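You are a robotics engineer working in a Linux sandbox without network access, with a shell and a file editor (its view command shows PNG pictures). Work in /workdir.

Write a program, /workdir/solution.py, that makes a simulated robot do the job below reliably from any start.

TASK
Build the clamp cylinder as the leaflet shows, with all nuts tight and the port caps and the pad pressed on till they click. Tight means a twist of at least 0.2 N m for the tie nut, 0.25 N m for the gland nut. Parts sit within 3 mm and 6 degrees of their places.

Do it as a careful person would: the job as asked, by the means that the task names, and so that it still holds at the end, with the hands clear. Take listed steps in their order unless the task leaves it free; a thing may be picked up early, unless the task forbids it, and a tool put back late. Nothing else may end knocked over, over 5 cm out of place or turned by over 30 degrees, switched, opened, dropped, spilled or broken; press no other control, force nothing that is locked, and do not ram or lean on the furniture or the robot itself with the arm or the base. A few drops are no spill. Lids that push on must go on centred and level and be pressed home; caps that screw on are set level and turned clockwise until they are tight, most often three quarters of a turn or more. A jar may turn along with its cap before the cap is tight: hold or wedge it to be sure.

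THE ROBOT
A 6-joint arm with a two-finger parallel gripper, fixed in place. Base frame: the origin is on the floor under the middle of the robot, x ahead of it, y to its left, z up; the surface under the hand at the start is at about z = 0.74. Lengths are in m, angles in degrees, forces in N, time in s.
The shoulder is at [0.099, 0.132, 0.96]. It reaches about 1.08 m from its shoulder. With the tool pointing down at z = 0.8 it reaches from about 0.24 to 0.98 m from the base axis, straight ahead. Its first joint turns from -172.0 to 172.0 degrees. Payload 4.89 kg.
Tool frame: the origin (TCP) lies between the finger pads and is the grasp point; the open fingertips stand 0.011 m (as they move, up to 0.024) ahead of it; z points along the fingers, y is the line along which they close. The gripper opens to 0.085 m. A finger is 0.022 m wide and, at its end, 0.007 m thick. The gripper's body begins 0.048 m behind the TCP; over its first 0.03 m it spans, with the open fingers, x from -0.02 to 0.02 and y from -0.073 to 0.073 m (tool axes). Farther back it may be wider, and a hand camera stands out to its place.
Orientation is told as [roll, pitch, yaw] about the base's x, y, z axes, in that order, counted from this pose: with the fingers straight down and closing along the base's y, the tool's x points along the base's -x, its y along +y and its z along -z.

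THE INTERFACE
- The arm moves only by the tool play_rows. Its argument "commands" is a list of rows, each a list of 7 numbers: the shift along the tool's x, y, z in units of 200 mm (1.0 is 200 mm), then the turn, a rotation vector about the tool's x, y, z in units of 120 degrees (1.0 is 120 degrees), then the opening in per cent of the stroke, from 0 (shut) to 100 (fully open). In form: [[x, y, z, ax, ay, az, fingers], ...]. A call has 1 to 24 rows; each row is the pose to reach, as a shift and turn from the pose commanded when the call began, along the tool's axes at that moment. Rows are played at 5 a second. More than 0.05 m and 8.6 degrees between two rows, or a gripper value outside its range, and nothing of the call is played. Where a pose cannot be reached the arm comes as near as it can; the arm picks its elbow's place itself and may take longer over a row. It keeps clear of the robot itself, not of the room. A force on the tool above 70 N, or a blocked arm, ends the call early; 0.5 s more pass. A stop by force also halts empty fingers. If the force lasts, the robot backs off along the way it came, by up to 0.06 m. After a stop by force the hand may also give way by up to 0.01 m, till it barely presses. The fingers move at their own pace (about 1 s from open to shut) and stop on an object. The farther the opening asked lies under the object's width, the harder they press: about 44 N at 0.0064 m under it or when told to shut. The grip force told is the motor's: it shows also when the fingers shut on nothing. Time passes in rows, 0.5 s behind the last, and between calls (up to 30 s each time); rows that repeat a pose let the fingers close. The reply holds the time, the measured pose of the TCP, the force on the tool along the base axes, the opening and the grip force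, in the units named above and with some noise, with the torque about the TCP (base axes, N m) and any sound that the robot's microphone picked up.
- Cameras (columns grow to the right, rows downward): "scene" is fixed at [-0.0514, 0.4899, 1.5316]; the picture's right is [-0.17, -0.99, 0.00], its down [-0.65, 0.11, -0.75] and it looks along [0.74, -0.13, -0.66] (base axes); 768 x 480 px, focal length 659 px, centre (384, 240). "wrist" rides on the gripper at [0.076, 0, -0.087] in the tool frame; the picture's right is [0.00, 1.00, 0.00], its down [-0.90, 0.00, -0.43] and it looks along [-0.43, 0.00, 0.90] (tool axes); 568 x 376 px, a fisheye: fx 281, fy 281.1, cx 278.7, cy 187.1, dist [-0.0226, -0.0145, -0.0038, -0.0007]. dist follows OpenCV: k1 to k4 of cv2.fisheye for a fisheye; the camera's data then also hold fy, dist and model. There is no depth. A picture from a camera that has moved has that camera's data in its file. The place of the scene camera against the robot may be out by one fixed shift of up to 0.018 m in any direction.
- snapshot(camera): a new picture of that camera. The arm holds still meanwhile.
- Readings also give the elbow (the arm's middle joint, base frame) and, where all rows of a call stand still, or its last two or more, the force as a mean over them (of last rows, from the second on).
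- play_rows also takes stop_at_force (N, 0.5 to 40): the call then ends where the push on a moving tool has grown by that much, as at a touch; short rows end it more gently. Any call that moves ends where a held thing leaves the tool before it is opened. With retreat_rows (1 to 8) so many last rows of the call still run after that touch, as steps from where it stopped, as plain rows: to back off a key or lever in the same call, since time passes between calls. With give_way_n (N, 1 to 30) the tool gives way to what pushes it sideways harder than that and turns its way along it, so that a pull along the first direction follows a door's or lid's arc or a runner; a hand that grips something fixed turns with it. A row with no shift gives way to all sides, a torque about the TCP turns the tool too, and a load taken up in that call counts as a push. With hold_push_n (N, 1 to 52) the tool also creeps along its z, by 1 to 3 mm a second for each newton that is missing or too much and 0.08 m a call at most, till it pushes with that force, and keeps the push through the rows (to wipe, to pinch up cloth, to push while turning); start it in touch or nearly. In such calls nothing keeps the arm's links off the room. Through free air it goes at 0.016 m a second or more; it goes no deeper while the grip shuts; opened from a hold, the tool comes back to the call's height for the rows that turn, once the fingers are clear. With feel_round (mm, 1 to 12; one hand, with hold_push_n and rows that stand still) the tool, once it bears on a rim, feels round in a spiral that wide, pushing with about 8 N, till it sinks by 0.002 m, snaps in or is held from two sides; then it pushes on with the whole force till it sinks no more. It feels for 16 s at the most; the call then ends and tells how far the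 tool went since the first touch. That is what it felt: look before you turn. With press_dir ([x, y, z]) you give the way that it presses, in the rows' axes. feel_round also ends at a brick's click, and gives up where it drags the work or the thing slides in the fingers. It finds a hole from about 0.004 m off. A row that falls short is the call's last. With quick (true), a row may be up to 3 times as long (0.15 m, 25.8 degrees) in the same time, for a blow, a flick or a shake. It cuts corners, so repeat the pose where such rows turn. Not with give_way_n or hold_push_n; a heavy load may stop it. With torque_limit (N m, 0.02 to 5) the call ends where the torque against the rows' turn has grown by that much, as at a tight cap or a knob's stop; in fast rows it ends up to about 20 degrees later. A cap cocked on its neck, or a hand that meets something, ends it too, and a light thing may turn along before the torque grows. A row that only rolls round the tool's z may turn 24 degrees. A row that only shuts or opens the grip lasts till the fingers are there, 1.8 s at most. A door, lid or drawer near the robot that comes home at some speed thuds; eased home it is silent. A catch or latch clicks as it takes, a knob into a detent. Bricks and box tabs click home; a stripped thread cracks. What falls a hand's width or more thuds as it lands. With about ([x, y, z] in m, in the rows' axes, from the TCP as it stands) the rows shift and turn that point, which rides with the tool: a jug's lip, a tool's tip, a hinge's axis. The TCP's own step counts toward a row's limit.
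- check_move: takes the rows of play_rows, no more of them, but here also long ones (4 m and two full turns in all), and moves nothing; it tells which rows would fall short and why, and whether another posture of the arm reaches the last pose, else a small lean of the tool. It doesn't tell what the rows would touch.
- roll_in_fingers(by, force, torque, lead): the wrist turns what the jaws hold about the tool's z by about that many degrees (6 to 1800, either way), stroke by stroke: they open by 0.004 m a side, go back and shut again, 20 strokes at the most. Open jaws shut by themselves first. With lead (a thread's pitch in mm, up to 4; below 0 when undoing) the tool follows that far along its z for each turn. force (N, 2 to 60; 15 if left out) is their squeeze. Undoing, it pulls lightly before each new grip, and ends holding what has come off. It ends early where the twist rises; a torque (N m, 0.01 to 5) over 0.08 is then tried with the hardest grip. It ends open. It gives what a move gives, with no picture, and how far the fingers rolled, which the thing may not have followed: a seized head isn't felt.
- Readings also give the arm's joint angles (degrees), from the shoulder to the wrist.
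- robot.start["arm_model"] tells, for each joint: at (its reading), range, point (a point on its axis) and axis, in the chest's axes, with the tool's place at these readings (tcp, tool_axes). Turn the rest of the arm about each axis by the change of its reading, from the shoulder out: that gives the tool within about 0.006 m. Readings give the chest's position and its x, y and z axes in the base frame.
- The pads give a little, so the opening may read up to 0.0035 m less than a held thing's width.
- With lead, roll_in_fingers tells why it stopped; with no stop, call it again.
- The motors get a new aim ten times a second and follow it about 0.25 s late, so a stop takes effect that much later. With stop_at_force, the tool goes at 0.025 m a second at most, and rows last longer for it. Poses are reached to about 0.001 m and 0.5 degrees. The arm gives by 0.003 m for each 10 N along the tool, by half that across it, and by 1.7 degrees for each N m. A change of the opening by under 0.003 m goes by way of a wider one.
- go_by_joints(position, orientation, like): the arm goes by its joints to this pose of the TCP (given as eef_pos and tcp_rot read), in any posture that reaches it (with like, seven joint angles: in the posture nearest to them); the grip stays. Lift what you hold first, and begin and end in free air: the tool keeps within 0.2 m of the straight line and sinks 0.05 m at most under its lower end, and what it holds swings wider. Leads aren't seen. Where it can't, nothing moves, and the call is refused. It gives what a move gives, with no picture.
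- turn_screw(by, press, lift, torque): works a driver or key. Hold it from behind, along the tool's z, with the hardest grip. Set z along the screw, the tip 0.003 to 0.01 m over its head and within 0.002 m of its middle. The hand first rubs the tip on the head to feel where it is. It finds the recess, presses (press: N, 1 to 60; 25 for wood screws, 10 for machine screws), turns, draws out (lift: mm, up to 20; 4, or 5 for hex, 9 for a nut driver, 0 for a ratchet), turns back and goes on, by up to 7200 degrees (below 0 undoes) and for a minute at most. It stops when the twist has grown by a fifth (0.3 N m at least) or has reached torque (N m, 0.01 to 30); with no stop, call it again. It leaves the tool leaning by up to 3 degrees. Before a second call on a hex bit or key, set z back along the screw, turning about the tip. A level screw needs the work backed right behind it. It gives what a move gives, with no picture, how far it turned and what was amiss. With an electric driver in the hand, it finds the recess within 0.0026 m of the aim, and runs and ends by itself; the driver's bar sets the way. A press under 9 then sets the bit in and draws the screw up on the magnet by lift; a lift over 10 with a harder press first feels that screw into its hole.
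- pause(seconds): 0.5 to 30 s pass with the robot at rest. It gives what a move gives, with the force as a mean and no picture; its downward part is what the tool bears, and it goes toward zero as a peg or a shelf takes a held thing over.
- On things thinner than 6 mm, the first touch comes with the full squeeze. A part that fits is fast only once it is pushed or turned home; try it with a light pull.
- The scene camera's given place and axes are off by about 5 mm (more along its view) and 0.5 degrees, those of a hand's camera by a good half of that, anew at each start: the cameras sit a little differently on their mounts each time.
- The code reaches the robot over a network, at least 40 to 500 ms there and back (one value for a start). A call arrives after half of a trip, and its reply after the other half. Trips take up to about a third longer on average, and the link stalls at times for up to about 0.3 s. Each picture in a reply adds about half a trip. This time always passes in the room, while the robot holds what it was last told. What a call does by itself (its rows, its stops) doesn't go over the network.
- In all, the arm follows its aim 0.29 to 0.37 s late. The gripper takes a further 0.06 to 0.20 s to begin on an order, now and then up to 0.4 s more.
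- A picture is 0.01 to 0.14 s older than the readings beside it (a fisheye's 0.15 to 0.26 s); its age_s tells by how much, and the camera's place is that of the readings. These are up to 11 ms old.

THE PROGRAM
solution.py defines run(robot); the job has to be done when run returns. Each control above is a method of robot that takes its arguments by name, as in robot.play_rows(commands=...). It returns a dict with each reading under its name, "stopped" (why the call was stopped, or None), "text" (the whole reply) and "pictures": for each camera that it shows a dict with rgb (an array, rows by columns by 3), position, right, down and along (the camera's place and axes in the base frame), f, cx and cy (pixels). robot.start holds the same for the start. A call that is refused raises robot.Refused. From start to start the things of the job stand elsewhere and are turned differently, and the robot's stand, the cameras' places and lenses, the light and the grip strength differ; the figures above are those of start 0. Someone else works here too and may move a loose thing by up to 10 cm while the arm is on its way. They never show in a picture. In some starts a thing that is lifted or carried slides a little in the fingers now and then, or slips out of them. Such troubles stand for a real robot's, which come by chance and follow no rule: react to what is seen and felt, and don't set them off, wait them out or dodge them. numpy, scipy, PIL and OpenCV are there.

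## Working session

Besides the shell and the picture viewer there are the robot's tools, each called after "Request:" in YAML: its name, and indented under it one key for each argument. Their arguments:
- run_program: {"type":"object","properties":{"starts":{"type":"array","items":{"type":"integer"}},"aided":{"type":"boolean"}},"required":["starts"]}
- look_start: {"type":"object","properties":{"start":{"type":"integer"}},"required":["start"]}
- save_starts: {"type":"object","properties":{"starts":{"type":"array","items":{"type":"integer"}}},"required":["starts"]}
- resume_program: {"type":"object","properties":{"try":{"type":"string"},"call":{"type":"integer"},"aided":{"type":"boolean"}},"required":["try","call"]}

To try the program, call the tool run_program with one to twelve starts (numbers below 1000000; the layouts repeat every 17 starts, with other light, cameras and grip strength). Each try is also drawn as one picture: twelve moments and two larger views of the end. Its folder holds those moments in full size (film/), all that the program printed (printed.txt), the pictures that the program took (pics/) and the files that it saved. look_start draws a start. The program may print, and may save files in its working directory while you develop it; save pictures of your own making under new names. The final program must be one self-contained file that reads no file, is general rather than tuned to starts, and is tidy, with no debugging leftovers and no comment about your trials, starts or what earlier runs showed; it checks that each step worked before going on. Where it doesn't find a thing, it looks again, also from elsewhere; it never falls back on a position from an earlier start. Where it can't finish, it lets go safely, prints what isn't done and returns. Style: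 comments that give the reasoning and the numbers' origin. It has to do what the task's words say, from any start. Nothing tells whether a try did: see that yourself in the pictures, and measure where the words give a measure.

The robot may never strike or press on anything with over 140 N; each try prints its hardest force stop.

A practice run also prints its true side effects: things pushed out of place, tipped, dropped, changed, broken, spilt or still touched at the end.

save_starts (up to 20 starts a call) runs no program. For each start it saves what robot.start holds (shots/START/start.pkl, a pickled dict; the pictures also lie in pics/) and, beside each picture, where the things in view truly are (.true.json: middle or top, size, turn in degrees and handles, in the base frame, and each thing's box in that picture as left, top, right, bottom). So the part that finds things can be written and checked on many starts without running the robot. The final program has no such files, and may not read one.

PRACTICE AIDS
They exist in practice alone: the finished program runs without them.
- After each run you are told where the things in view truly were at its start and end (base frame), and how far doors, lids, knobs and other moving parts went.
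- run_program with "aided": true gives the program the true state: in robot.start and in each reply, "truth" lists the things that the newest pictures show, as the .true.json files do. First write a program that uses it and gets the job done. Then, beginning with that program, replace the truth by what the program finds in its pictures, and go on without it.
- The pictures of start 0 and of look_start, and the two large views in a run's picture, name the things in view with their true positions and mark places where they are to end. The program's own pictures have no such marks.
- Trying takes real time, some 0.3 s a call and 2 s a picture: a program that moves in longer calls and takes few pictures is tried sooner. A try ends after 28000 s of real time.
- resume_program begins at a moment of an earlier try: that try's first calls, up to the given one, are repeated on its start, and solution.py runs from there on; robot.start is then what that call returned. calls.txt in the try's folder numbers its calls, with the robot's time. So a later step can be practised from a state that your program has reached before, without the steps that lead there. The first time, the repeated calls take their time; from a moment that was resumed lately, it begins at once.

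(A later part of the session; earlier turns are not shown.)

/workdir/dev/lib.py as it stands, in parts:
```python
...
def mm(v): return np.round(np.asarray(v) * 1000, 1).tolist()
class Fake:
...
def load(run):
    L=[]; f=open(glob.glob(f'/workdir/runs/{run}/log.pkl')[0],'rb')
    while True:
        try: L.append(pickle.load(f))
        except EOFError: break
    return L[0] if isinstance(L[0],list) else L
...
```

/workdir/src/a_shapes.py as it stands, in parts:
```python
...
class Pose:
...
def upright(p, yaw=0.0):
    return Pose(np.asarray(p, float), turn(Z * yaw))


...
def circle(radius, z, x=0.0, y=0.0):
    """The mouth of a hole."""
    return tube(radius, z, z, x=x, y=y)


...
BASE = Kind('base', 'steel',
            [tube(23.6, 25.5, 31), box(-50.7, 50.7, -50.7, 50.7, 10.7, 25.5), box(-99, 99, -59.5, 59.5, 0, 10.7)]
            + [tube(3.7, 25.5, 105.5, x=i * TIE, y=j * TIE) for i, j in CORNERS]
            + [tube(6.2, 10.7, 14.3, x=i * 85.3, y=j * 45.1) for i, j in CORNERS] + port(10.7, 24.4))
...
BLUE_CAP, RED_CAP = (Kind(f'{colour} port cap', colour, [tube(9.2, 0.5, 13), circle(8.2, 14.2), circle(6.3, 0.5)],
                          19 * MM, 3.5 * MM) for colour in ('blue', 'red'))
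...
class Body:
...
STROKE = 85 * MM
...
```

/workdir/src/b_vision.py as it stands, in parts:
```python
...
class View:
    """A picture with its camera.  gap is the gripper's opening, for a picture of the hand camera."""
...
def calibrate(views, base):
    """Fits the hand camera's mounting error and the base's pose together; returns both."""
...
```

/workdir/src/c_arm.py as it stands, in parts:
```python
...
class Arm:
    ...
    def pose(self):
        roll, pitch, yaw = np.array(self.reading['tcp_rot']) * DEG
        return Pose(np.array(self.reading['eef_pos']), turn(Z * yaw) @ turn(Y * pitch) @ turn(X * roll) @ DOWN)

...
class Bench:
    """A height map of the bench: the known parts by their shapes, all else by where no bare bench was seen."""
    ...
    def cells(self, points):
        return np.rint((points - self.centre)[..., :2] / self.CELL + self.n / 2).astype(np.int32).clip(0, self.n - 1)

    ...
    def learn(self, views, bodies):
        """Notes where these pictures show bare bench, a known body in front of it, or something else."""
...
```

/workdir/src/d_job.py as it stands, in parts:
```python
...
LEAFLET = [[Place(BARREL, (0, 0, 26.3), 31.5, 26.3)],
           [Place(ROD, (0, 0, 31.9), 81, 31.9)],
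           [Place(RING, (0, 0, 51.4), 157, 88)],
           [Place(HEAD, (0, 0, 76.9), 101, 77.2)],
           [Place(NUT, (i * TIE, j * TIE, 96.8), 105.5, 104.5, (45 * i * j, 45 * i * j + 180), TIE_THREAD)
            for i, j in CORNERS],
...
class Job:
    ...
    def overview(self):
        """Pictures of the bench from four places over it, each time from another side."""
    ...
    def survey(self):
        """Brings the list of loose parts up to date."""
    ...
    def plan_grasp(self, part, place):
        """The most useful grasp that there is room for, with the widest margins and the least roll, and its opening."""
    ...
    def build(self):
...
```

Request:
run_program:
  starts: [65,66,67,68,69,70,71,72,73,74,75,76]

```text
start 65: the program ran to its end; ended at 2234 s after 1033 calls; force stops 0; side effects: none; picture: runs/023_start65/film.png
truly, at the start (base frame, m): cylinder barrel middle [0.256, 0.65, 0.767], turned -135.0 degrees; piston rod middle [0.419, 0.786, 0.802], turned 58.0 degrees; stop ring middle [0.51, 0.773, 0.748], turned -87.0 degrees; cylinder head middle [0.141, 0.506, 0.757], turned -21.0 degrees; gland bush middle [0.606, 0.573, 0.752], turned 13.0 degrees; wiper middle [0.649, 0.489, 0.745], turned 24.0 degrees; tie nut middle [0.346, 0.439, 0.748], turned 85.0 degrees; tie nut middle [0.489, 0.437, 0.748], turned 155.0 degrees; tie nut middle [0.334, 0.542, 0.748], turned -86.0 degrees; tie nut middle [0.388, 0.505, 0.748], turned 80.0 degrees; port cap middle [0.308, 0.799, 0.747], turned -83.0 degrees; port cap middle [0.65, 0.791, 0.747], turned -165.0 degrees; gland nut middle [0.566, 0.417, 0.756], turned 109.0 degrees; clamp pad middle [0.831, 0.489, 0.748], turned -65.0 degrees; spray bottle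 middle [-0.36, 0.8, 1.095], turned -90.0 degrees
truly, at the end (base frame, m): cylinder barrel middle [0.481, 0.67, 0.793], turned -105.0 degrees; piston rod middle [0.481, 0.669, 0.835], turned 88.0 degrees; cylinder head middle [0.498, 0.669, 0.834], turned 0.0 degrees; tie nut middle [0.441, 0.631, 0.844], turned 26.0 degrees; tie nut middle [0.441, 0.709, 0.844], turned -42.0 degrees; tie nut middle [0.519, 0.631, 0.844], turned -141.0 degrees; tie nut middle [0.519, 0.709, 0.845], turned 152.0 degrees; port cap middle [0.404, 0.67, 0.776], turned -146.0 degrees; port cap middle [0.557, 0.669, 0.847], turned 156.0 degrees; gland nut middle [0.481, 0.669, 0.859], turned -12.0 degrees; clamp pad middle [0.481, 0.669, 0.896], turned -5.0 degrees; leaflet middle [0.45, 0.934, 0.873], turned 0.0 degrees; scrap tray middle [0.68, 0.7, 0.754], turned 0.0 degrees
tie nut: it slipped out of the fingers
tie nut: it slipped out of the fingers
tie nut: tight at 0.31 N m or more
blue port cap: clicked
red port cap: it is no longer where it was seen
red port cap: clicked
gland nut: it has slid in the fingers
gland nut: tight at 0.47 N m or more
clamp pad: clicked
The clamp cylinder is built.

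start 66: the program ran to its end; ended at 1633 s after 715 calls; force stops 0; side effects: none; picture: runs/023_start66/film.png
truly, at the start (base frame, m): cylinder barrel middle [0.456, 0.182, 0.767], turned -115.0 degrees; piston rod middle [0.592, 0.469, 0.802], turned -7.0 degrees; stop ring middle [0.54, 0.543, 0.748], turned 127.0 degrees; cylinder head middle [0.432, 0.505, 0.757], turned -52.0 degrees; gland bush middle [0.923, 0.013, 0.752], turned 170.0 degrees; wiper middle [0.826, 0.322, 0.745], turned 176.0 degrees; tie nut middle [0.406, 0.355, 0.748], turned -103.0 degrees; tie nut middle [0.611, 0.217, 0.748], turned 77.0 degrees; tie nut middle [0.549, 0.372, 0.748], turned -13.0 degrees; tie nut middle [0.772, 0.395, 0.748], turned 51.0 degrees; port cap middle [0.534, 0.2, 0.747], turned 178.0 degrees; port cap middle [0.841, 0.003, 0.747], turned -98.0 degrees; gland nut middle [0.686, 0.173, 0.756], turned -5.0 degrees; clamp pad middle [0.766, 0.03, 0.748], turned -140.0 degrees
truly, at the end (base frame, m): cylinder barrel middle [0.707, 0.311, 0.793], turned -70.0 degrees; cylinder head middle [0.719, 0.298, 0.834], turned -45.0 degrees; tie nut middle [0.652, 0.311, 0.844], turned -156.0 degrees; tie nut middle [0.762, 0.311, 0.845], turned 140.0 degrees; tie nut middle [0.707, 0.256, 0.844], turned 94.0 degrees; tie nut middle [0.707, 0.366, 0.844], turned 154.0 degrees; port cap middle [0.653, 0.365, 0.776], turned 115.0 degrees; port cap middle [0.76, 0.256, 0.847], turned -37.0 degrees; gland nut middle [0.707, 0.31, 0.859], turned 133.0 degrees; clamp pad middle [0.707, 0.311, 0.896], turned -80.0 degrees; leaflet middle [0.872, 0.519, 0.873], turned -45.0 degrees; scrap tray middle [0.87, 0.191, 0.754], turned -45.0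 degrees
tie nut: tight at 0.31 N m or more
blue port cap: clicked
red port cap: clicked
gland nut: tight at 0.40 N m or more
clamp pad: clicked
The clamp cylinder is built.

start 67: the program ran to its end; ended at 2054 s after 985 calls; force stops 0; side effects: none; picture: runs/023_start67/film.png
truly, at the start (base frame, m): cylinder barrel middle [0.529, -0.05, 0.767], turned -161.0 degrees; piston rod middle [0.626, 0.001, 0.802], turned -167.0 degrees; stop ring middle [0.366, 0.027, 0.748], turned 36.0 degrees; cylinder head middle [0.623, 0.166, 0.757], turned -114.0 degrees; gland bush middle [0.436, -0.32, 0.752], turned -126.0 degrees; wiper middle [0.509, -0.177, 0.745], turned -37.0 degrees; tie nut middle [0.837, 0.071, 0.748], turned 19.0 degrees; tie nut middle [0.713, -0.018, 0.748], turned 108.0 degrees; tie nut middle [0.618, -0.32, 0.748], turned 54.0 degrees; tie nut middle [0.441, -0.25, 0.748], turned 4.0 degrees; port cap middle [0.781, -0.096, 0.747], turned -126.0 degrees; port cap middle [0.517, -0.35, 0.747], turned -154.0 degrees; gland nut middle [0.756, -0.544, 0.756], turned 40.0 degrees; clamp pad middle [0.528, -0.447, 0.748], turned -31.0 degrees; scrap tray middle [0.7, -0.38, 0.754], turned -90.0 degrees
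truly, at the end (base frame, m): cylinder barrel middle [0.67, -0.18, 0.793], turned -132.0 degrees; piston rod middle [0.669, -0.181, 0.835], turned -152.0 degrees; cylinder head middle [0.669, -0.198, 0.834], turned -90.0 degrees; tie nut middle [0.709, -0.141, 0.844], turned 160.0 degrees; tie nut middle [0.631, -0.219, 0.844], turned -155.0 degrees; tie nut middle [0.709, -0.219, 0.845], turned 146.0 degrees; tie nut middle [0.631, -0.141, 0.844], turned -25.0 degrees; port cap middle [0.67, -0.104, 0.776], turned 174.0 degrees; port cap middle [0.669, -0.257, 0.847], turned -111.0 degrees; gland nut middle [0.669, -0.181, 0.859], turned -169.0 degrees; clamp pad middle [0.669, -0.181, 0.896], turned 28.0 degrees; leaflet middle [0.918, -0.2, 0.873], turned -91.0 degrees; scrap tray middle [0.7, -0.38, 0.754], turned -90.0 degrees
head: it slipped out of the fingers
head: it sticks 22 mm too high
head: it has slid in the fingers
tie nut: tight at 0.31 N m or more
blue port cap: clicked
red port cap: clicked
gland nut: tight at 0.41 N m or more
clamp pad: clicked
The clamp cylinder is built.

start 68: the program ran to its end; ended at 2131 s after 916 calls; force stops 0; side effects: none; picture: runs/023_start68/film.png
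truly, at the start (base frame, m): cylinder barrel middle [0.538, 0.715, 0.767], turned -56.0 degrees; piston rod middle [0.618, 0.312, 0.802], turned 96.0 degrees; stop ring middle [0.48, 0.367, 0.748], turned 134.0 degrees; cylinder head middle [0.678, 0.541, 0.757], turned -50.0 degrees; gland bush middle [0.758, 0.02, 0.752], turned -40.0 degrees; wiper middle [0.699, 0.222, 0.745], turned 161.0 degrees; tie nut middle [0.526, 0.487, 0.748], turned -128.0 degrees; tie nut middle [0.63, 0.458, 0.748], turned -46.0 degrees; tie nut middle [0.945, 0.074, 0.748], turned 120.0 degrees; tie nut middle [0.52, 0.408, 0.748], turned 148.0 degrees; port cap middle [0.479, 0.537, 0.747], turned 31.0 degrees; port cap middle [0.814, 0.447, 0.747], turned 78.0 degrees; gland nut middle [0.945, -0.022, 0.756], turned 70.0 degrees; clamp pad middle [0.887, 0.365, 0.748], turned -18.0 degrees
truly, at the end (base frame, m): cylinder head middle [0.754, 0.334, 0.834], turned -45.0 degrees; tie nut middle [0.798, 0.347, 0.845], turned -44.0 degrees; tie nut middle [0.742, 0.291, 0.844], turned 64.0 degrees; tie nut middle [0.742, 0.402, 0.844], turned -94.0 degrees; tie nut middle [0.687, 0.347, 0.844], turned 65.0 degrees; port cap middle [0.689, 0.4, 0.776], turned 72.0 degrees; port cap middle [0.796, 0.292, 0.848], turned 119.0 degrees; gland nut middle [0.742, 0.346, 0.859], turned -126.0 degrees; clamp pad middle [0.743, 0.346, 0.896], turned -48.0 degrees; leaflet middle [0.908, 0.554, 0.873], turned -45.0 degrees; scrap tray middle [0.905, 0.226, 0.754], turned -45.0 degrees
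tie nut: it is no longer where it was seen
tie nut: tight at 0.31 N m or more
blue port cap: it slipped out of the fingers
blue port cap: clicked
red port cap: clicked
gland nut: tight at 0.46 N m or more
clamp pad: clicked
The clamp cylinder is built.

start 69: the program ran to its end; ended at 1804 s after 776 calls; force stops 0; side effects: none; picture: runs/023_start69/film.png
truly, at the start (base frame, m): cylinder barrel middle [0.851, -0.284, 0.767], turned -126.0 degrees; piston rod middle [0.507, -0.327, 0.802], turned 164.0 degrees; stop ring middle [0.686, -0.497, 0.748], turned -68.0 degrees; cylinder head middle [0.661, -0.178, 0.757], turned -136.0 degrees; gland bush middle [0.429, -0.749, 0.752], turned -116.0 degrees; wiper middle [0.587, -0.572, 0.745], turned 163.0 degrees; tie nut middle [0.795, -0.335, 0.748], turned -31.0 degrees; tie nut middle [0.614, -0.278, 0.748], turned -28.0 degrees; tie nut middle [0.563, -0.629, 0.748], turned -46.0 degrees; tie nut middle [0.386, -0.826, 0.748], turned -4.0 degrees; port cap middle [0.743, -0.306, 0.747], turned -26.0 degrees; port cap middle [0.434, -0.38, 0.747], turned 115.0 degrees; gland nut middle [0.334, -0.359, 0.756], turned -113.0 degrees; clamp pad middle [0.362, -0.477, 0.748], turned 137.0 degrees
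truly, at the end (base frame, m): cylinder head middle [0.546, -0.471, 0.834], turned -135.0 degrees; tie nut middle [0.503, -0.46, 0.844], turned 32.0 degrees; tie nut middle [0.559, -0.404, 0.844], turned -88.0 degrees; tie nut middle [0.559, -0.515, 0.845], turned 3.0 degrees; tie nut middle [0.614, -0.46, 0.844], turned 110.0 degrees; port cap middle [0.612, -0.406, 0.776], turned -129.0 degrees; port cap middle [0.504, -0.513, 0.847], turned 127.0 degrees; gland nut middle [0.558, -0.459, 0.859], turned 24.0 degrees; clamp pad middle [0.559, -0.46, 0.896], turned 158.0 degrees; leaflet middle [0.766, -0.625, 0.873], turned -135.0 degrees; scrap tray middle [0.438, -0.622, 0.754], turned -135.0 degrees
tie nut: tight at 0.31 N m or more
blue port cap: clicked
red port cap: clicked
gland nut: tight at 0.40 N m or more
clamp pad: it has slid in the fingers
clamp pad: clicked
The clamp cylinder is built.

start 70: the program ran to its end; ended at 1905 s after 933 calls; force stops 0; side effects: none; picture: runs/023_start70/film.png
truly, at the start (base frame, m): cylinder barrel middle [0.189, 0.563, 0.767], turned -66.0 degrees; piston rod middle [0.111, 0.829, 0.802], turned 172.0 degrees; stop ring middle [-0.03, 0.907, 0.748], turned 74.0 degrees; cylinder head middle [-0.026, 0.684, 0.757], turned 133.0 degrees; gland bush middle [0.481, 0.511, 0.752], turned -165.0 degrees; wiper middle [0.101, 0.764, 0.745], turned -137.0 degrees; tie nut middle [0.218, 0.824, 0.748], turned -48.0 degrees; tie nut middle [0.524, 0.637, 0.748], turned -155.0 degrees; tie nut middle [0.245, 0.486, 0.748], turned 83.0 degrees; tie nut middle [0.41, 0.412, 0.748], turned 174.0 degrees; port cap middle [0.165, 0.855, 0.747], turned -172.0 degrees; port cap middle [0.368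, 0.536, 0.747], turned -41.0 degrees; gland nut middle [0.325, 0.617, 0.756], turned 1.0 degrees; clamp pad middle [0.467, 0.664, 0.748], turned 147.0 degrees
truly, at the end (base frame, m): cylinder barrel middle [0.28, 0.72, 0.793], turned -36.0 degrees; piston rod middle [0.28, 0.719, 0.835], turned -172.0 degrees; cylinder head middle [0.298, 0.719, 0.834], turned 0.0 degrees; tie nut middle [0.241, 0.759, 0.844], turned 51.0 degrees; tie nut middle [0.319, 0.681, 0.844], turned -12.0 degrees; tie nut middle [0.241, 0.681, 0.844], turned 37.0 degrees; tie nut middle [0.319, 0.759, 0.845], turned -97.0 degrees; port cap middle [0.204, 0.72, 0.776], turned 112.0 degrees; port cap middle [0.357, 0.719, 0.847], turned 5.0 degrees; gland nut middle [0.281, 0.719, 0.859], turned 139.0 degrees; clamp pad middle [0.28, 0.719, 0.896], turned 177.0 degrees; leaflet middle [0.25, 0.984, 0.873], turned 0.0 degrees; scrap tray middle [0.48, 0.75, 0.754], turned 0.0 degrees
stop ring: it is no longer where it was seen
tie nut: tight at 0.32 N m or more
blue port cap: clicked
red port cap: clicked
gland nut: tight at 0.47 N m or more
clamp pad: clicked
The clamp cylinder is built.

start 71: the program ran to its end; ended at 1906 s after 882 calls; force stops 0; side effects: none; picture: runs/023_start71/film.png
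truly, at the start (base frame, m): cylinder barrel middle [0.252, 0.429, 0.767], turned 0.0 degrees; piston rod middle [0.317, 0.33, 0.802], turned 151.0 degrees; stop ring middle [0.117, 0.595, 0.748], turned -28.0 degrees; cylinder head middle [0.019, 0.452, 0.757], turned -179.0 degrees; gland bush middle [0.459, 0.292, 0.752], turned -139.0 degrees; wiper middle [0.393, 0.665, 0.745], turned 109.0 degrees; tie nut middle [0.434, 0.372, 0.748], turned -56.0 degrees; tie nut middle [0.324, 0.469, 0.748], turned -72.0 degrees; tie nut middle [0.45, 0.693, 0.748], turned -100.0 degrees; tie nut middle [0.323, 0.664, 0.748], turned -15.0 degrees; port cap middle [0.133, 0.66, 0.747], turned 3.0 degrees; port cap middle [0.421, 0.423, 0.747], turned -30.0 degrees; gland nut middle [0.644, 0.557, 0.756], turned 67.0 degrees; clamp pad middle [0.7, 0.358, 0.748], turned -171.0 degrees
truly, at the end (base frame, m): cylinder barrel middle [0.33, 0.57, 0.793], turned 44.0 degrees; piston rod middle [0.33, 0.57, 0.835], turned -148.0 degrees; cylinder head middle [0.348, 0.569, 0.834], turned 0.0 degrees; tie nut middle [0.291, 0.531, 0.844], turned -73.0 degrees; tie nut middle [0.369, 0.609, 0.845], turned -87.0 degrees; tie nut middle [0.291, 0.609, 0.844], turned 26.0 degrees; tie nut middle [0.369, 0.531, 0.844], turned 30.0 degrees; port cap middle [0.254, 0.57, 0.776], turned -69.0 degrees; port cap middle [0.407, 0.569, 0.847], turned 24.0 degrees; gland nut middle [0.331, 0.569, 0.859], turned -127.0 degrees; clamp pad middle [0.33, 0.57, 0.896], turned -97.0 degrees; scrap tray middle [0.53, 0.6, 0.754], turned 0.0 degrees; leaflet middle [0.196, 0.831, 0.873], turned 0.0 degrees
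tie nut: tight at 0.27 N m or more
blue port cap: clicked
red port cap: clicked
gland nut: tight at 0.34 N m or more
clamp pad: clicked
The clamp cylinder is built.

start 72: the program ran to its end; ended at 2054 s after 966 calls; force stops 0; side effects: none; picture: runs/023_start72/film.png
truly, at the start (base frame, m): cylinder barrel middle [0.487, 0.569, 0.767], turned 117.0 degrees; piston rod middle [0.219, 0.512, 0.802], turned -174.0 degrees; stop ring middle [0.115, 0.64, 0.748], turned 84.0 degrees; cylinder head middle [0.248, 0.69, 0.757], turned -107.0 degrees; gland bush middle [0.499, 0.403, 0.752], turned -89.0 degrees; wiper middle [0.732, 0.586, 0.745], turned 170.0 degrees; tie nut middle [0.366, 0.771, 0.748], turned 158.0 degrees; tie nut middle [0.444, 0.784, 0.748], turned -118.0 degrees; tie nut middle [0.663, 0.786, 0.748], turned 77.0 degrees; tie nut middle [0.635, 0.589, 0.748], turned 17.0 degrees; port cap middle [0.151, 0.701, 0.747], turned 59.0 degrees; port cap middle [0.544, 0.49, 0.747], turned -170.0 degrees; gland nut middle [0.779, 0.684, 0.756], turned 133.0 degrees; clamp pad middle [0.583, 0.591, 0.748], turned -31.0 degrees
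truly, at the end (base frame, m): cylinder barrel middle [0.43, 0.67, 0.793], turned 148.0 degrees; piston rod middle [0.43, 0.67, 0.835], turned -144.0 degrees; cylinder head middle [0.447, 0.669, 0.834], turned 0.0 degrees; tie nut middle [0.469, 0.709, 0.845], turned -161.0 degrees; tie nut middle [0.469, 0.631, 0.844], turned 16.0 degrees; tie nut middle [0.391, 0.709, 0.844], turned -114.0 degrees; tie nut middle [0.391, 0.631, 0.844], turned -1.0 degrees; port cap middle [0.354, 0.67, 0.776], turned -20.0 degrees; port cap middle [0.506, 0.669, 0.847], turned -111.0 degrees; gland nut middle [0.43, 0.669, 0.859], turned -58.0 degrees; clamp pad middle [0.43, 0.67, 0.896], turned 15.0 degrees; leaflet middle [0.41, 0.934, 0.873], turned 0.0 degrees; scrap tray middle [0.63, 0.7, 0.754], turned 0.0 degrees
tie nut: it is no longer where it was seen
tie nut: tight at 0.31 N m or more
blue port cap: clicked
red port cap: clicked
gland nut: tight at 0.42 N m or more
clamp pad: clicked
The clamp cylinder is built.

start 73: the program ran to its end; ended at 1934 s after 953 calls; force stops 0; side effects: none; picture: runs/023_start73/film.png
truly, at the start (base frame, m): cylinder barrel middle [0.366, 0.435, 0.767], turned -31.0 degrees; piston rod middle [0.199, 0.696, 0.802], turned 120.0 degrees; stop ring middle [0.039, 0.763, 0.748], turned 36.0 degrees; cylinder head middle [0.216, 0.491, 0.757], turned -94.0 degrees; gland bush middle [0.723, 0.782, 0.752], turned -29.0 degrees; wiper middle [0.448, 0.792, 0.745], turned -100.0 degrees; tie nut middle [0.386, 0.531, 0.748], turned -89.0 degrees; tie nut middle [0.496, 0.639, 0.748], turned -108.0 degrees; tie nut middle [0.317, 0.517, 0.748], turned -123.0 degrees; tie nut middle [0.662, 0.525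, 0.748], turned -161.0 degrees; port cap middle [0.282, 0.783, 0.747], turned 41.0 degrees; port cap middle [0.464, 0.521, 0.747], turned 145.0 degrees; gland nut middle [0.555, 0.57, 0.756], turned 42.0 degrees; clamp pad middle [0.684, 0.607, 0.748], turned -72.0 degrees
truly, at the end (base frame, m): cylinder barrel middle [0.381, 0.67, 0.793], turned 11.0 degrees; cylinder head middle [0.398, 0.669, 0.834], turned -1.0 degrees; tie nut middle [0.419, 0.709, 0.845], turned 9.0 degrees; tie nut middle [0.419, 0.631, 0.844], turned -111.0 degrees; tie nut middle [0.341, 0.631, 0.844], turned -152.0 degrees; tie nut middle [0.341, 0.709, 0.844], turned -5.0 degrees; port cap middle [0.304, 0.67, 0.776], turned -21.0 degrees; port cap middle [0.456, 0.668, 0.847], turned -167.0 degrees; gland nut middle [0.38, 0.669, 0.859], turned 73.0 degrees; clamp pad middle [0.38, 0.67, 0.896], turned -13.0 degrees; leaflet middle [0.35, 0.934, 0.873], turned 0.0 degrees; scrap tray middle [0.58, 0.7, 0.754], turned 0.0 degrees
tie nut: tight at 0.33 N m or more
blue port cap: clicked
red port cap: clicked
gland nut: it slipped out of the fingers
gland nut: tight at 0.41 N m or more
clamp pad: clicked
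The clamp cylinder is built.

start 74: the program ran to its end; ended at 1959 s after 857 calls; force stops 0; side effects: none; picture: runs/023_start74/film.png
truly, at the start (base frame, m): cylinder barrel middle [0.09, 0.734, 0.767], turned -16.0 degrees; piston rod middle [0.236, 0.83, 0.802], turned -109.0 degrees; stop ring middle [-0.057, 0.844, 0.748], turned -149.0 degrees; cylinder head middle [0.02, 0.513, 0.757], turned -120.0 degrees; gland bush middle [0.536, 0.581, 0.752], turned 74.0 degrees; wiper middle [0.316, 0.456, 0.745], turned -41.0 degrees; tie nut middle [0.195, 0.502, 0.748], turned -107.0 degrees; tie nut middle [0.245, 0.558, 0.748], turned -104.0 degrees; tie nut middle [0.634, 0.514, 0.748], turned -54.0 degrees; tie nut middle [0.173, 0.605, 0.748], turned -130.0 degrees; port cap middle [0.014, 0.754, 0.747], turned -163.0 degrees; port cap middle [0.252, 0.601, 0.747], turned -8.0 degrees; gland nut middle [0.377, 0.541, 0.756], turned 5.0 degrees; clamp pad middle [0.307, 0.815, 0.748], turned -118.0 degrees
truly, at the end (base frame, m): cylinder barrel middle [0.28, 0.72, 0.793], turned -2.0 degrees; piston rod middle [0.28, 0.72, 0.835], turned -94.0 degrees; cylinder head middle [0.298, 0.719, 0.834], turned 0.0 degrees; tie nut middle [0.241, 0.681, 0.844], turned -137.0 degrees; tie nut middle [0.319, 0.759, 0.845], turned -28.0 degrees; tie nut middle [0.241, 0.759, 0.844], turned 104.0 degrees; tie nut middle [0.319, 0.681, 0.844], turned -22.0 degrees; port cap middle [0.204, 0.72, 0.776], turned 111.0 degrees; port cap middle [0.357, 0.719, 0.847], turned 37.0 degrees; gland nut middle [0.281, 0.719, 0.859], turned 159.0 degrees; clamp pad middle [0.28, 0.72, 0.896], turned -73.0 degrees; leaflet middle [0.26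, 0.978, 0.873], turned 0.0 degrees; scrap tray middle [0.48, 0.75, 0.754], turned 0.0 degrees
tie nut: tight at 0.27 N m or more
blue port cap: there is no room for the fingers
blue port cap: clicked
red port cap: clicked
gland nut: tight at 0.38 N m or more
clamp pad: clicked
The clamp cylinder is built.

start 75: the program ran to its end; ended at 2054 s after 923 calls; force stops 0; side effects: none; picture: runs/023_start75/film.png
truly, at the start (base frame, m): cylinder barrel middle [0.222, 0.605, 0.767], turned 148.0 degrees; piston rod middle [0.238, 0.477, 0.802], turned -22.0 degrees; stop ring middle [0.143, 0.861, 0.748], turned 158.0 degrees; cylinder head middle [0.051, 0.595, 0.757], turned 57.0 degrees; gland bush middle [0.554, 0.562, 0.752], turned 90.0 degrees; wiper middle [0.697, 0.518, 0.745], turned -142.0 degrees; tie nut middle [0.248, 0.758, 0.748], turned 91.0 degrees; tie nut middle [0.356, 0.486, 0.748], turned -113.0 degrees; tie nut middle [0.549, 0.397, 0.748], turned 109.0 degrees; tie nut middle [0.438, 0.778, 0.748], turned -13.0 degrees; port cap middle [0.207, 0.676, 0.747], turned -34.0 degrees; port cap middle [0.763, 0.66, 0.747], turned 149.0 degrees; gland nut middle [0.484, 0.541, 0.756], turned -109.0 degrees; clamp pad middle [0.478, 0.425, 0.748], turned 35.0 degrees
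truly, at the end (base frame, m): cylinder barrel middle [0.38, 0.67, 0.793], turned 169.0 degrees; piston rod middle [0.38, 0.67, 0.835], turned 8.0 degrees; cylinder head middle [0.397, 0.669, 0.834], turned 0.0 degrees; tie nut middle [0.419, 0.709, 0.845], turned 132.0 degrees; tie nut middle [0.341, 0.709, 0.844], turned 21.0 degrees; tie nut middle [0.341, 0.631, 0.844], turned 103.0 degrees; tie nut middle [0.419, 0.631, 0.844], turned 130.0 degrees; port cap middle [0.304, 0.67, 0.776], turned -95.0 degrees; port cap middle [0.456, 0.669, 0.847], turned -155.0 degrees; gland nut middle [0.38, 0.669, 0.859], turned 48.0 degrees; clamp pad middle [0.38, 0.67, 0.896], turned 95.0 degrees; leaflet middle [0.41, 0.93, 0.873], turned 0.0 degrees; scrap tray middle [0.58, 0.7, 0.754], turned 0.0 degrees
barrel: it slipped out of the fingers
tie nut: it slipped out of the fingers
tie nut: tight at 0.29 N m or more
blue port cap: clicked
red port cap: clicked
gland nut: tight at 0.35 N m or more
clamp pad: clicked
The clamp cylinder is built.

start 76: the program ran to its end; ended at 1879 s after 851 calls; force stops 0; side effects: none; picture: runs/023_start76/film.png
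truly, at the start (base frame, m): cylinder barrel middle [0.263, 0.621, 0.767], turned -132.0 degrees; piston rod middle [0.252, 0.723, 0.802], turned 131.0 degrees; stop ring middle [0.112, 0.781, 0.748], turned 49.0 degrees; cylinder head middle [0.117, 0.56, 0.757], turned -97.0 degrees; gland bush middle [0.71, 0.569, 0.752], turned 94.0 degrees; wiper middle [0.504, 0.564, 0.745], turned 98.0 degrees; tie nut middle [0.433, 0.434, 0.748], turned -17.0 degrees; tie nut middle [0.209, 0.539, 0.748], turned -73.0 degrees; tie nut middle [0.776, 0.592, 0.748], turned -11.0 degrees; tie nut middle [0.761, 0.671, 0.748], turned 148.0 degrees; port cap middle [0.13, 0.704, 0.747], turned 56.0 degrees; port cap middle [0.578, 0.585, 0.747], turned -55.0 degrees; gland nut middle [0.572, 0.374, 0.756], turned 154.0 degrees; clamp pad middle [0.384, 0.787, 0.748], turned -178.0 degrees
truly, at the end (base frame, m): cylinder barrel middle [0.43, 0.67, 0.793], turned -103.0 degrees; piston rod middle [0.43, 0.67, 0.835], turned 162.0 degrees; cylinder head middle [0.447, 0.669, 0.834], turned 0.0 degrees; tie nut middle [0.469, 0.709, 0.845], turned 64.0 degrees; tie nut middle [0.391, 0.631, 0.844], turned -110.0 degrees; tie nut middle [0.469, 0.631, 0.844], turned 133.0 degrees; tie nut middle [0.391, 0.709, 0.844], turned -72.0 degrees; port cap middle [0.354, 0.67, 0.776], turned -21.0 degrees; port cap middle [0.506, 0.669, 0.847], turned 4.0 degrees; gland nut middle [0.43, 0.669, 0.859], turned -40.0 degrees; clamp pad middle [0.43, 0.67, 0.896], turned -149.0 degrees; leaflet middle [0.483, 0.925, 0.873], turned -2.0 degrees; scrap tray middle [0.63, 0.7, 0.754], turned 0.0 degrees
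tie nut: tight at 0.32 N m or more
blue port cap: clicked
red port cap: it is no longer where it was seen
red port cap: clicked
gland nut: tight at 0.40 N m or more
clamp pad: clicked
The clamp cylinder is built.
```

```bash
cd /workdir; ls runs/023_start74 runs/023_start74/film; ls runs/023_start74/pics | wc -l; grep -rl "leaflet" runs/0*_start{8,25,42,59,76}/ --include=*.json --include=*.txt 2>/dev/null | head; python3 - <<'EOF'
import glob,json
for n in (8,16):
    for f in glob.glob(f'/workdir/shots/{n}/**/*.true.json',recursive=True):
        T=json.load(open(f)); T=T if isinstance(T,list) else T.get('things',T)
        print(n,[t for t in T if 'leaflet' in str(t)])
EOF
python3 - <<'EOF'
from PIL import Image
print(Image.open('/workdir/runs/023_start74/film.png').size)
EOF
```

```text
runs/023_start74:
calls.txt
film
film.png
pics
printed.txt
solution.py

runs/023_start74/film:
00_0s.png
01_80s.png
02_123s.png
03_198s.png
04_312s.png
05_488s.png
06_678s.png
07_932s.png
08_1151s.png
09_1417s.png
10_1656s.png
11_1959s.png
182
runs/022_start59/trace.txt
runs/022_start59/printed.txt
8 []
8 []
16 []
16 []
(1280, 1000)
```

View /workdir/runs/023_start67/film.png

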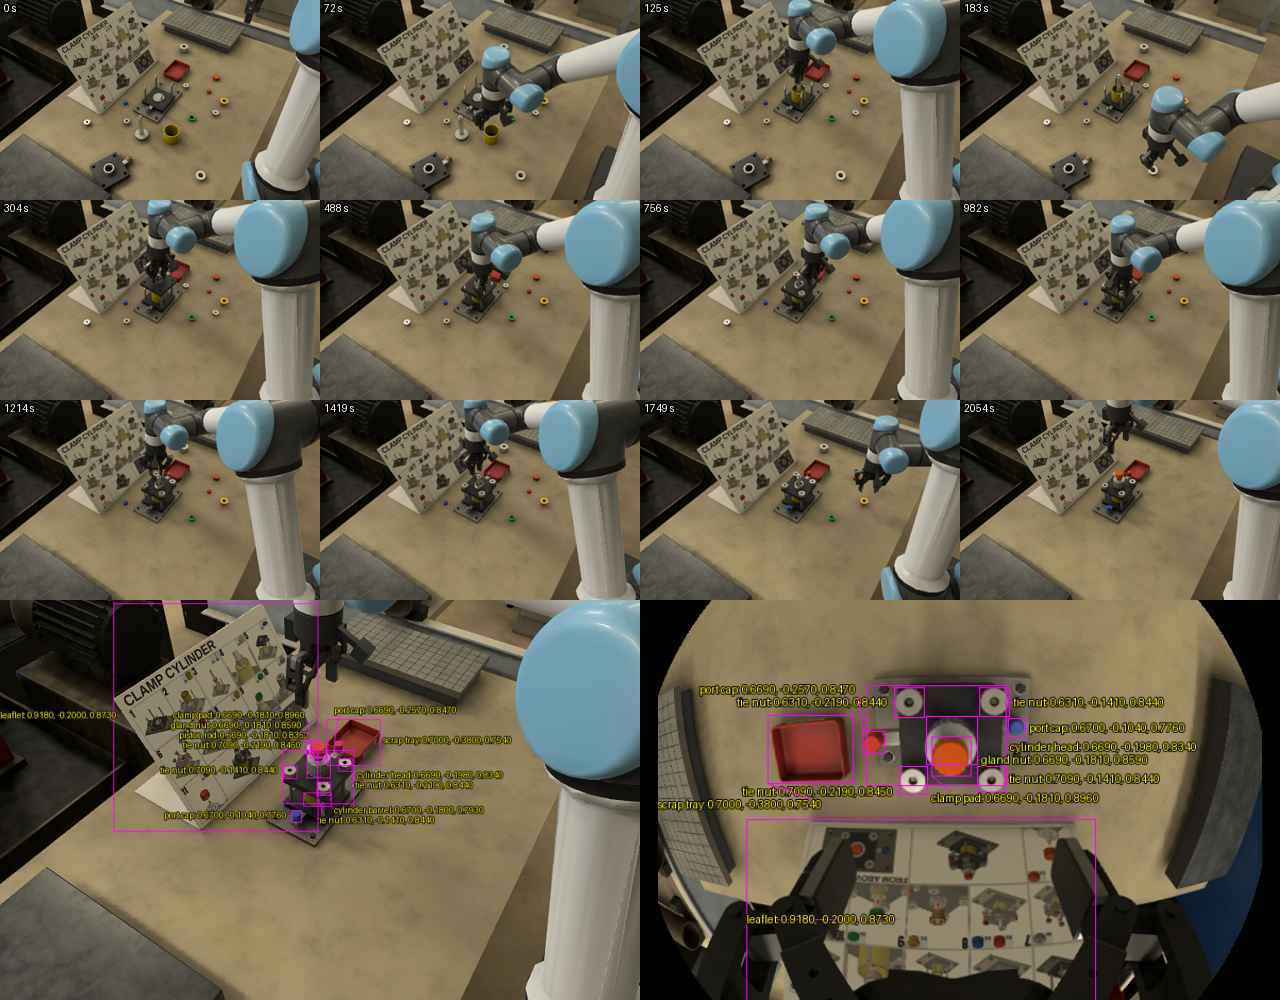

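```bash
cd /workdir; python3 - <<'EOF'
import glob,cv2,numpy as np
rows=[]
for n in range(65,77):
    F=sorted(glob.glob(f'runs/023_start{n}/film/*.png')); a,b=(cv2.resize(cv2.imread(f),(400,250),interpolation=cv2.INTER_AREA) for f in (F[0],F[-1]))
    cv2.putText(a,str(n),(5,18),0,.6,(0,255,255),2); rows.append(np.hstack([a,b]))
cv2.imwrite('v/a.png',np.vstack([np.hstack(rows[i:i+2]) for i in range(0,12,2)]))
EOF
```

```text
(no output)
```

View /workdir/v/a.png

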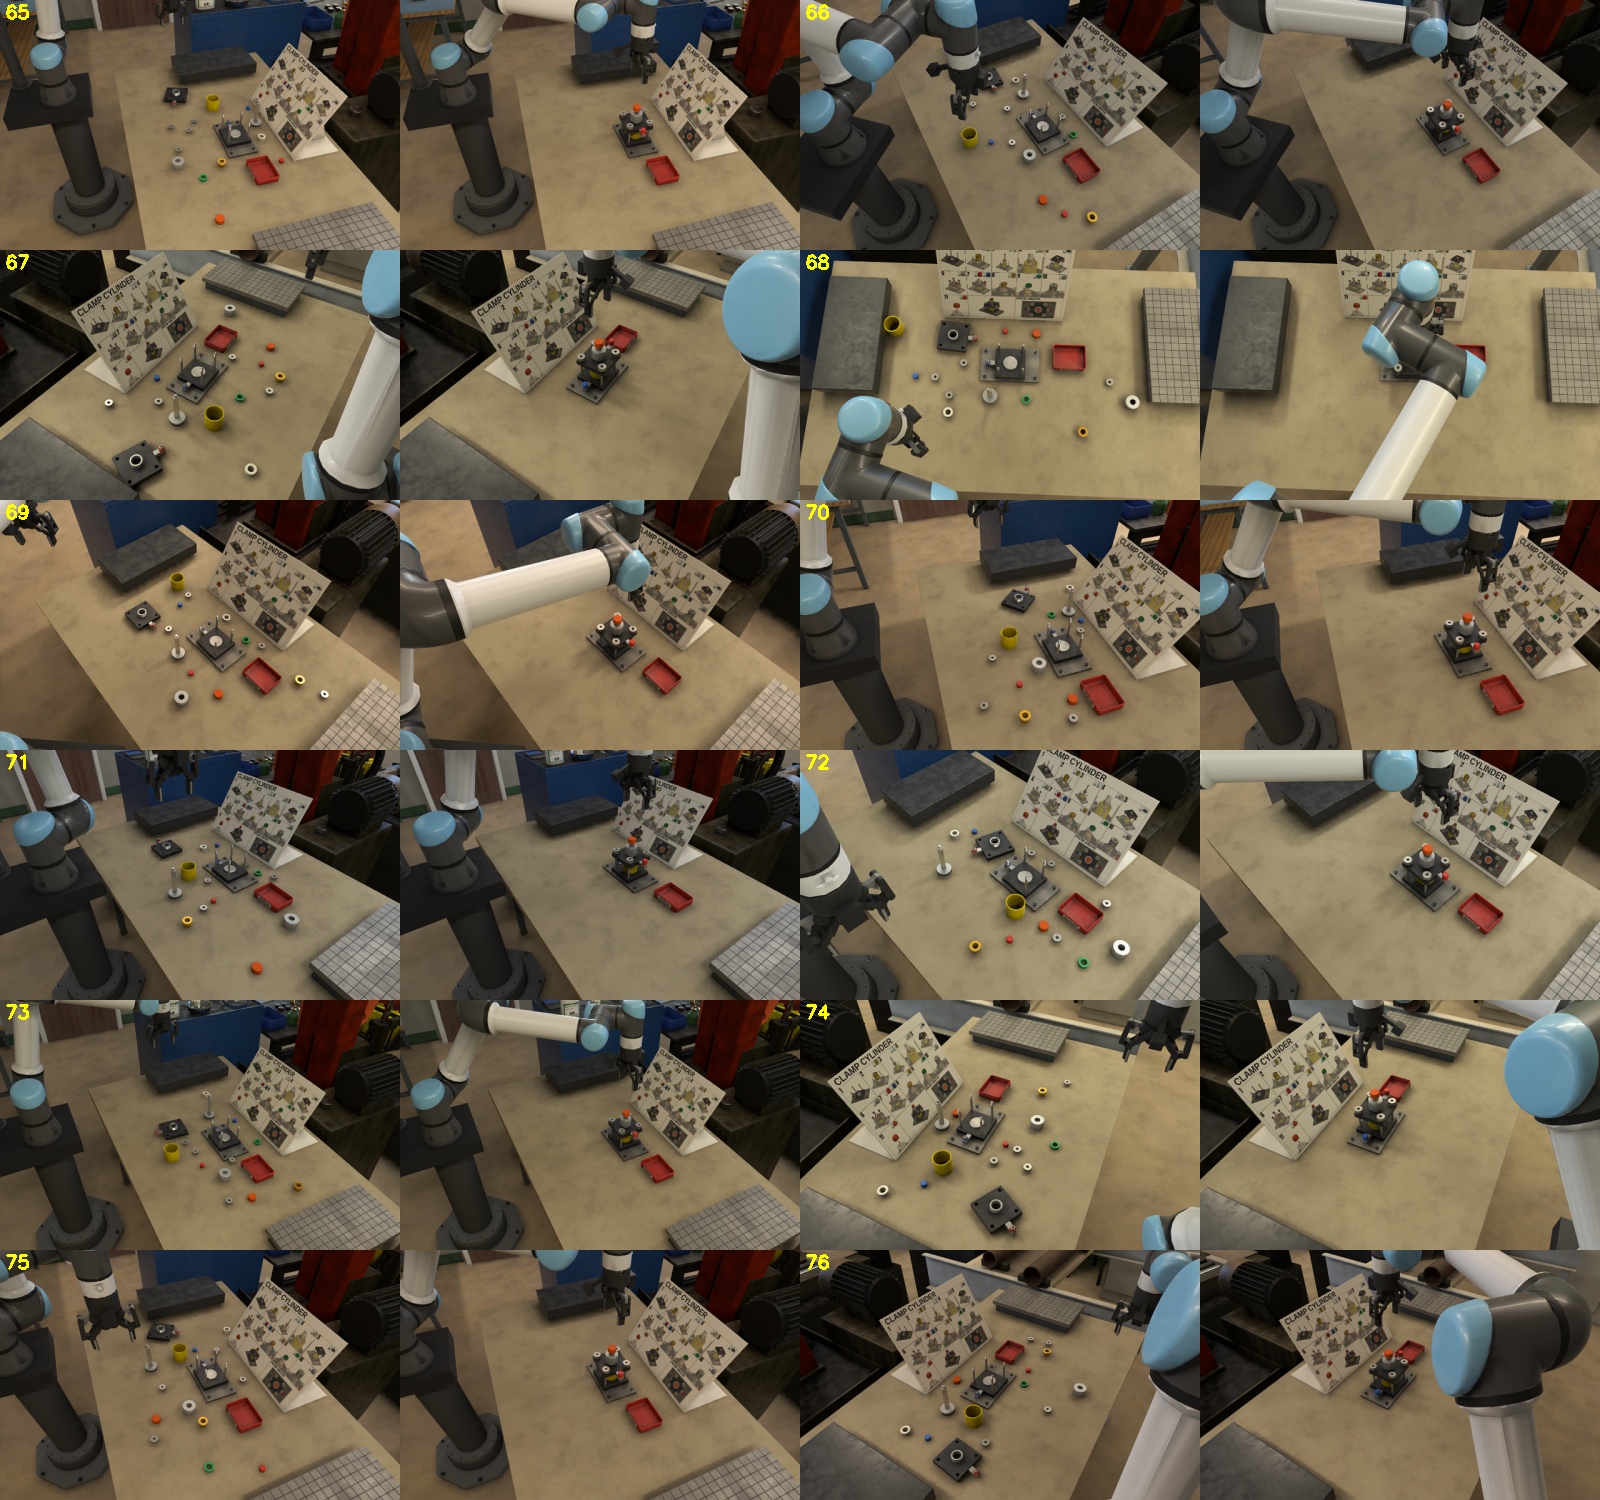

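```bash
cd /workdir; grep -n "snapshot" runs/023_start74/calls.txt | awk '{print NR-1": "$0}' | cut -c1-100 | sed -n 38,75p; ls runs/023_start74/pics | head -8; cat runs/023_start74/pics/$(ls runs/023_start74/pics | grep json | sed -n 8p); head -5 runs/023_start74/calls.txt | cut -c1-200
```

```text
37: 218:218 536.7 s snapshot
38: 223:223 545.7 s snapshot
39: 227:227 555.2 s snapshot
40: 275:275 682.6 s snapshot
41: 277:277 688.3 s snapshot
42: 282:282 697.3 s snapshot
43: 286:286 707.7 s snapshot
44: 330:330 827.8 s snapshot
45: 640:640 1485.3 s snapshot
46: 642:642 1487.6 s snapshot
47: 644:644 1491.6 s snapshot
48: 646:646 1494.1 s snapshot
49: 650:650 1504.8 s snapshot
50: 653:653 1509.1 s snapshot
51: 655:655 1512.8 s snapshot
52: 657:657 1515.8 s snapshot
53: 659:659 1527.4 s snapshot
54: 661:661 1532.1 s snapshot
55: 663:663 1536.9 s snapshot
56: 666:666 1547.2 s snapshot
57: 671:671 1556.2 s snapshot
58: 675:675 1563.9 s snapshot
59: 684:684 1581.6 s snapshot
60: 686:686 1585.5 s snapshot
61: 690:690 1593.0 s snapshot
62: 694:694 1599.5 s snapshot
63: 703:703 1616.2 s snapshot
64: 705:705 1620.2 s snapshot
65: 708:708 1626.6 s snapshot
66: 712:712 1634.5 s snapshot
67: 719:719 1652.0 s snapshot
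68: 721:721 1656.2 s snapshot
69: 725:725 1663.8 s snapshot
70: 729:729 1670.6 s snapshot
71: 736:736 1685.0 s snapshot
72: 738:738 1689.0 s snapshot
73: 742:742 1696.7 s snapshot
74: 746:746 1706.8 s snapshot
000_scene.json
000_scene.png
000_wrist.json
000_wrist.png
001_scene.json
001_scene.png
005_wrist.json
005_wrist.png
{"position": [0.2565, 0.7722, 1.0008], "right": [0.8565, 0.5161, -0.0029], "down": [0.4673, -0.773, 0.429], "along": [0.2193, -0.3688, -0.9032], "f": 281.0, "cx": 278.7, "cy": 187.1, "fy": 281.1, "dist": [-0.0226, -0.0145, -0.0038, -0.0007], "model": "fisheye", "age_s": 0.246}1 0.2 s snapshot
2 8.1 s play_rows
3 9.4 s play_rows
4 9.8 s snapshot
5 12.8 s play_rows
```

```bash
cd /workdir; cat > /tmp/r74.py <<'EOF'
exec(open('/workdir/dev/lib.py').read())
D='/workdir/runs/023_start74/pics/'
N=sorted(int(f.split('/')[-1].split('_')[0]) for f in glob.glob(D+'*wrist.json'))
def V(n,mount=Pose(np.zeros(3),np.eye(3))):
    p=json.load(open(D+'%03d_wrist.json'%n)); p['rgb']=cv2.imread(D+'%03d_wrist.png'%n)[...,::-1].copy(); return View(p,STROKE,mount)
print(N[:12])
views=[V(n) for n in N[2:6]]
b=Body(BASE,upright([0.28,0.72,0.74],np.pi)); mount,base=calibrate(views,b); print(mm(base.pose.p),base.score)
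j=Job(Fake(6)); j.mount,j.base,j.bench=mount,base,Bench(base.pose.p); j.bench.learn(views,[base])
j.overview=lambda:[V(n,mount) for n in N[6:10]]; j.survey()
cap=[b for b in j.loose if b.kind is BLUE_CAP][0]; print(mm(cap.pose.p),cap.score)
j.bench.build([b for b in j.bodies if b is not cap]); im=cv2.cvtColor(np.uint8(255*(j.bench.heights/0.266)**0.5),cv2.COLOR_GRAY2BGR); cv2.circle(im,tuple(j.bench.cells(cap.middle)),4,(255,0,0),1)
print(j.plan_grasp(cap,LEAFLET[5][0]))
T=[cv2.resize(v.rgb[...,::-1],(423,280)) for v in j.overview()]
cv2.imwrite('/workdir/v/a.png',np.hstack([im[::-1],np.vstack([np.hstack(T[:2]),np.hstack(T[2:])])[:len(im)]]))
EOF
python3 /tmp/r74.py
```

```text
[0, 5, 7, 10, 12, 15, 19, 22, 25, 27, 30, 34]
[280.0, 719.2, 739.7] 0.4932403308038323
   # survey 0 [('red port cap', 0.47), ('tie nut', 0.46), ('tie nut', 0.38)] missing ['blue port cap'] tray [([-200.4, -30.8, 0.0], np.float64(0.53))]Traceback (most recent call last):
  File "<string>", line 773, in call
AttributeError: 'Fake' object has no attribute 'play_rows'

During handling of the above exception, another exception occurred:

Traceback (most recent call last):
  File "/tmp/r74.py", line 10, in <module>
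    j.overview=lambda:[V(n,mount) for n in N[6:10]]; j.survey()
                                                     ~~~~~~~~^^
  File "<string>", line 1232, in survey
  File "<string>", line 1247, in search
  File "<string>", line 1266, in examine
  File "<string>", line 1351, in travel
  File "<string>", line 811, in go
  File "<string>", line 793, in play
  File "<string>", line 774, in call
AttributeError: 'Fake' object has no attribute 'Refused'
```

View /workdir/v/a.png

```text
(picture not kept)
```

```bash
cd /workdir; sed -i 's/; j.survey()$/; j.search=lambda *a:None; j.survey()/; s/^cap=.*/cap=Body(BLUE_CAP,upright([0.014,0.754,0.74])); VV=j.overview(); cap=fit(VV,cap,ON_BENCH); print(mm(cap.pose.p),cap.score,[round(colour_share([v],cap),2) for v in VV],[v.at(v.tint,v.project(cap.pose.world([0,0,0.014]))).round(2) for v in VV],[v.project(cap.middle).round() for v in VV]); j.loose.append(cap)/' /tmp/r74.py; python3 /tmp/r74.py
```

```text
[0, 5, 7, 10, 12, 15, 19, 22, 25, 27, 30, 34]
[280.0, 719.2, 739.7] 0.4932403308038323
   # survey 0 [('red port cap', 0.47), ('tie nut', 0.46), ('tie nut', 0.38)] missing ['blue port cap'] tray [([-200.4, -30.8, 0.0], np.float64(0.53))]
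[13.7, 753.5, 740.0] 0.25696474540178776 [np.float64(0.0), np.float64(0.0), np.float64(0.85), np.float64(0.89)] [array([-0.33, -0.02, -0.16], dtype=float32), array([-0.18, -0.01, -0.2 ], dtype=float32), array([-0.07, -0.4 ,  0.7 ], dtype=float32), array([-0.15, -0.53,  0.78], dtype=float32)] [array([518., 150.]), array([492., 240.]), array([303., 257.]), array([310., 126.])]
(None, None)
```

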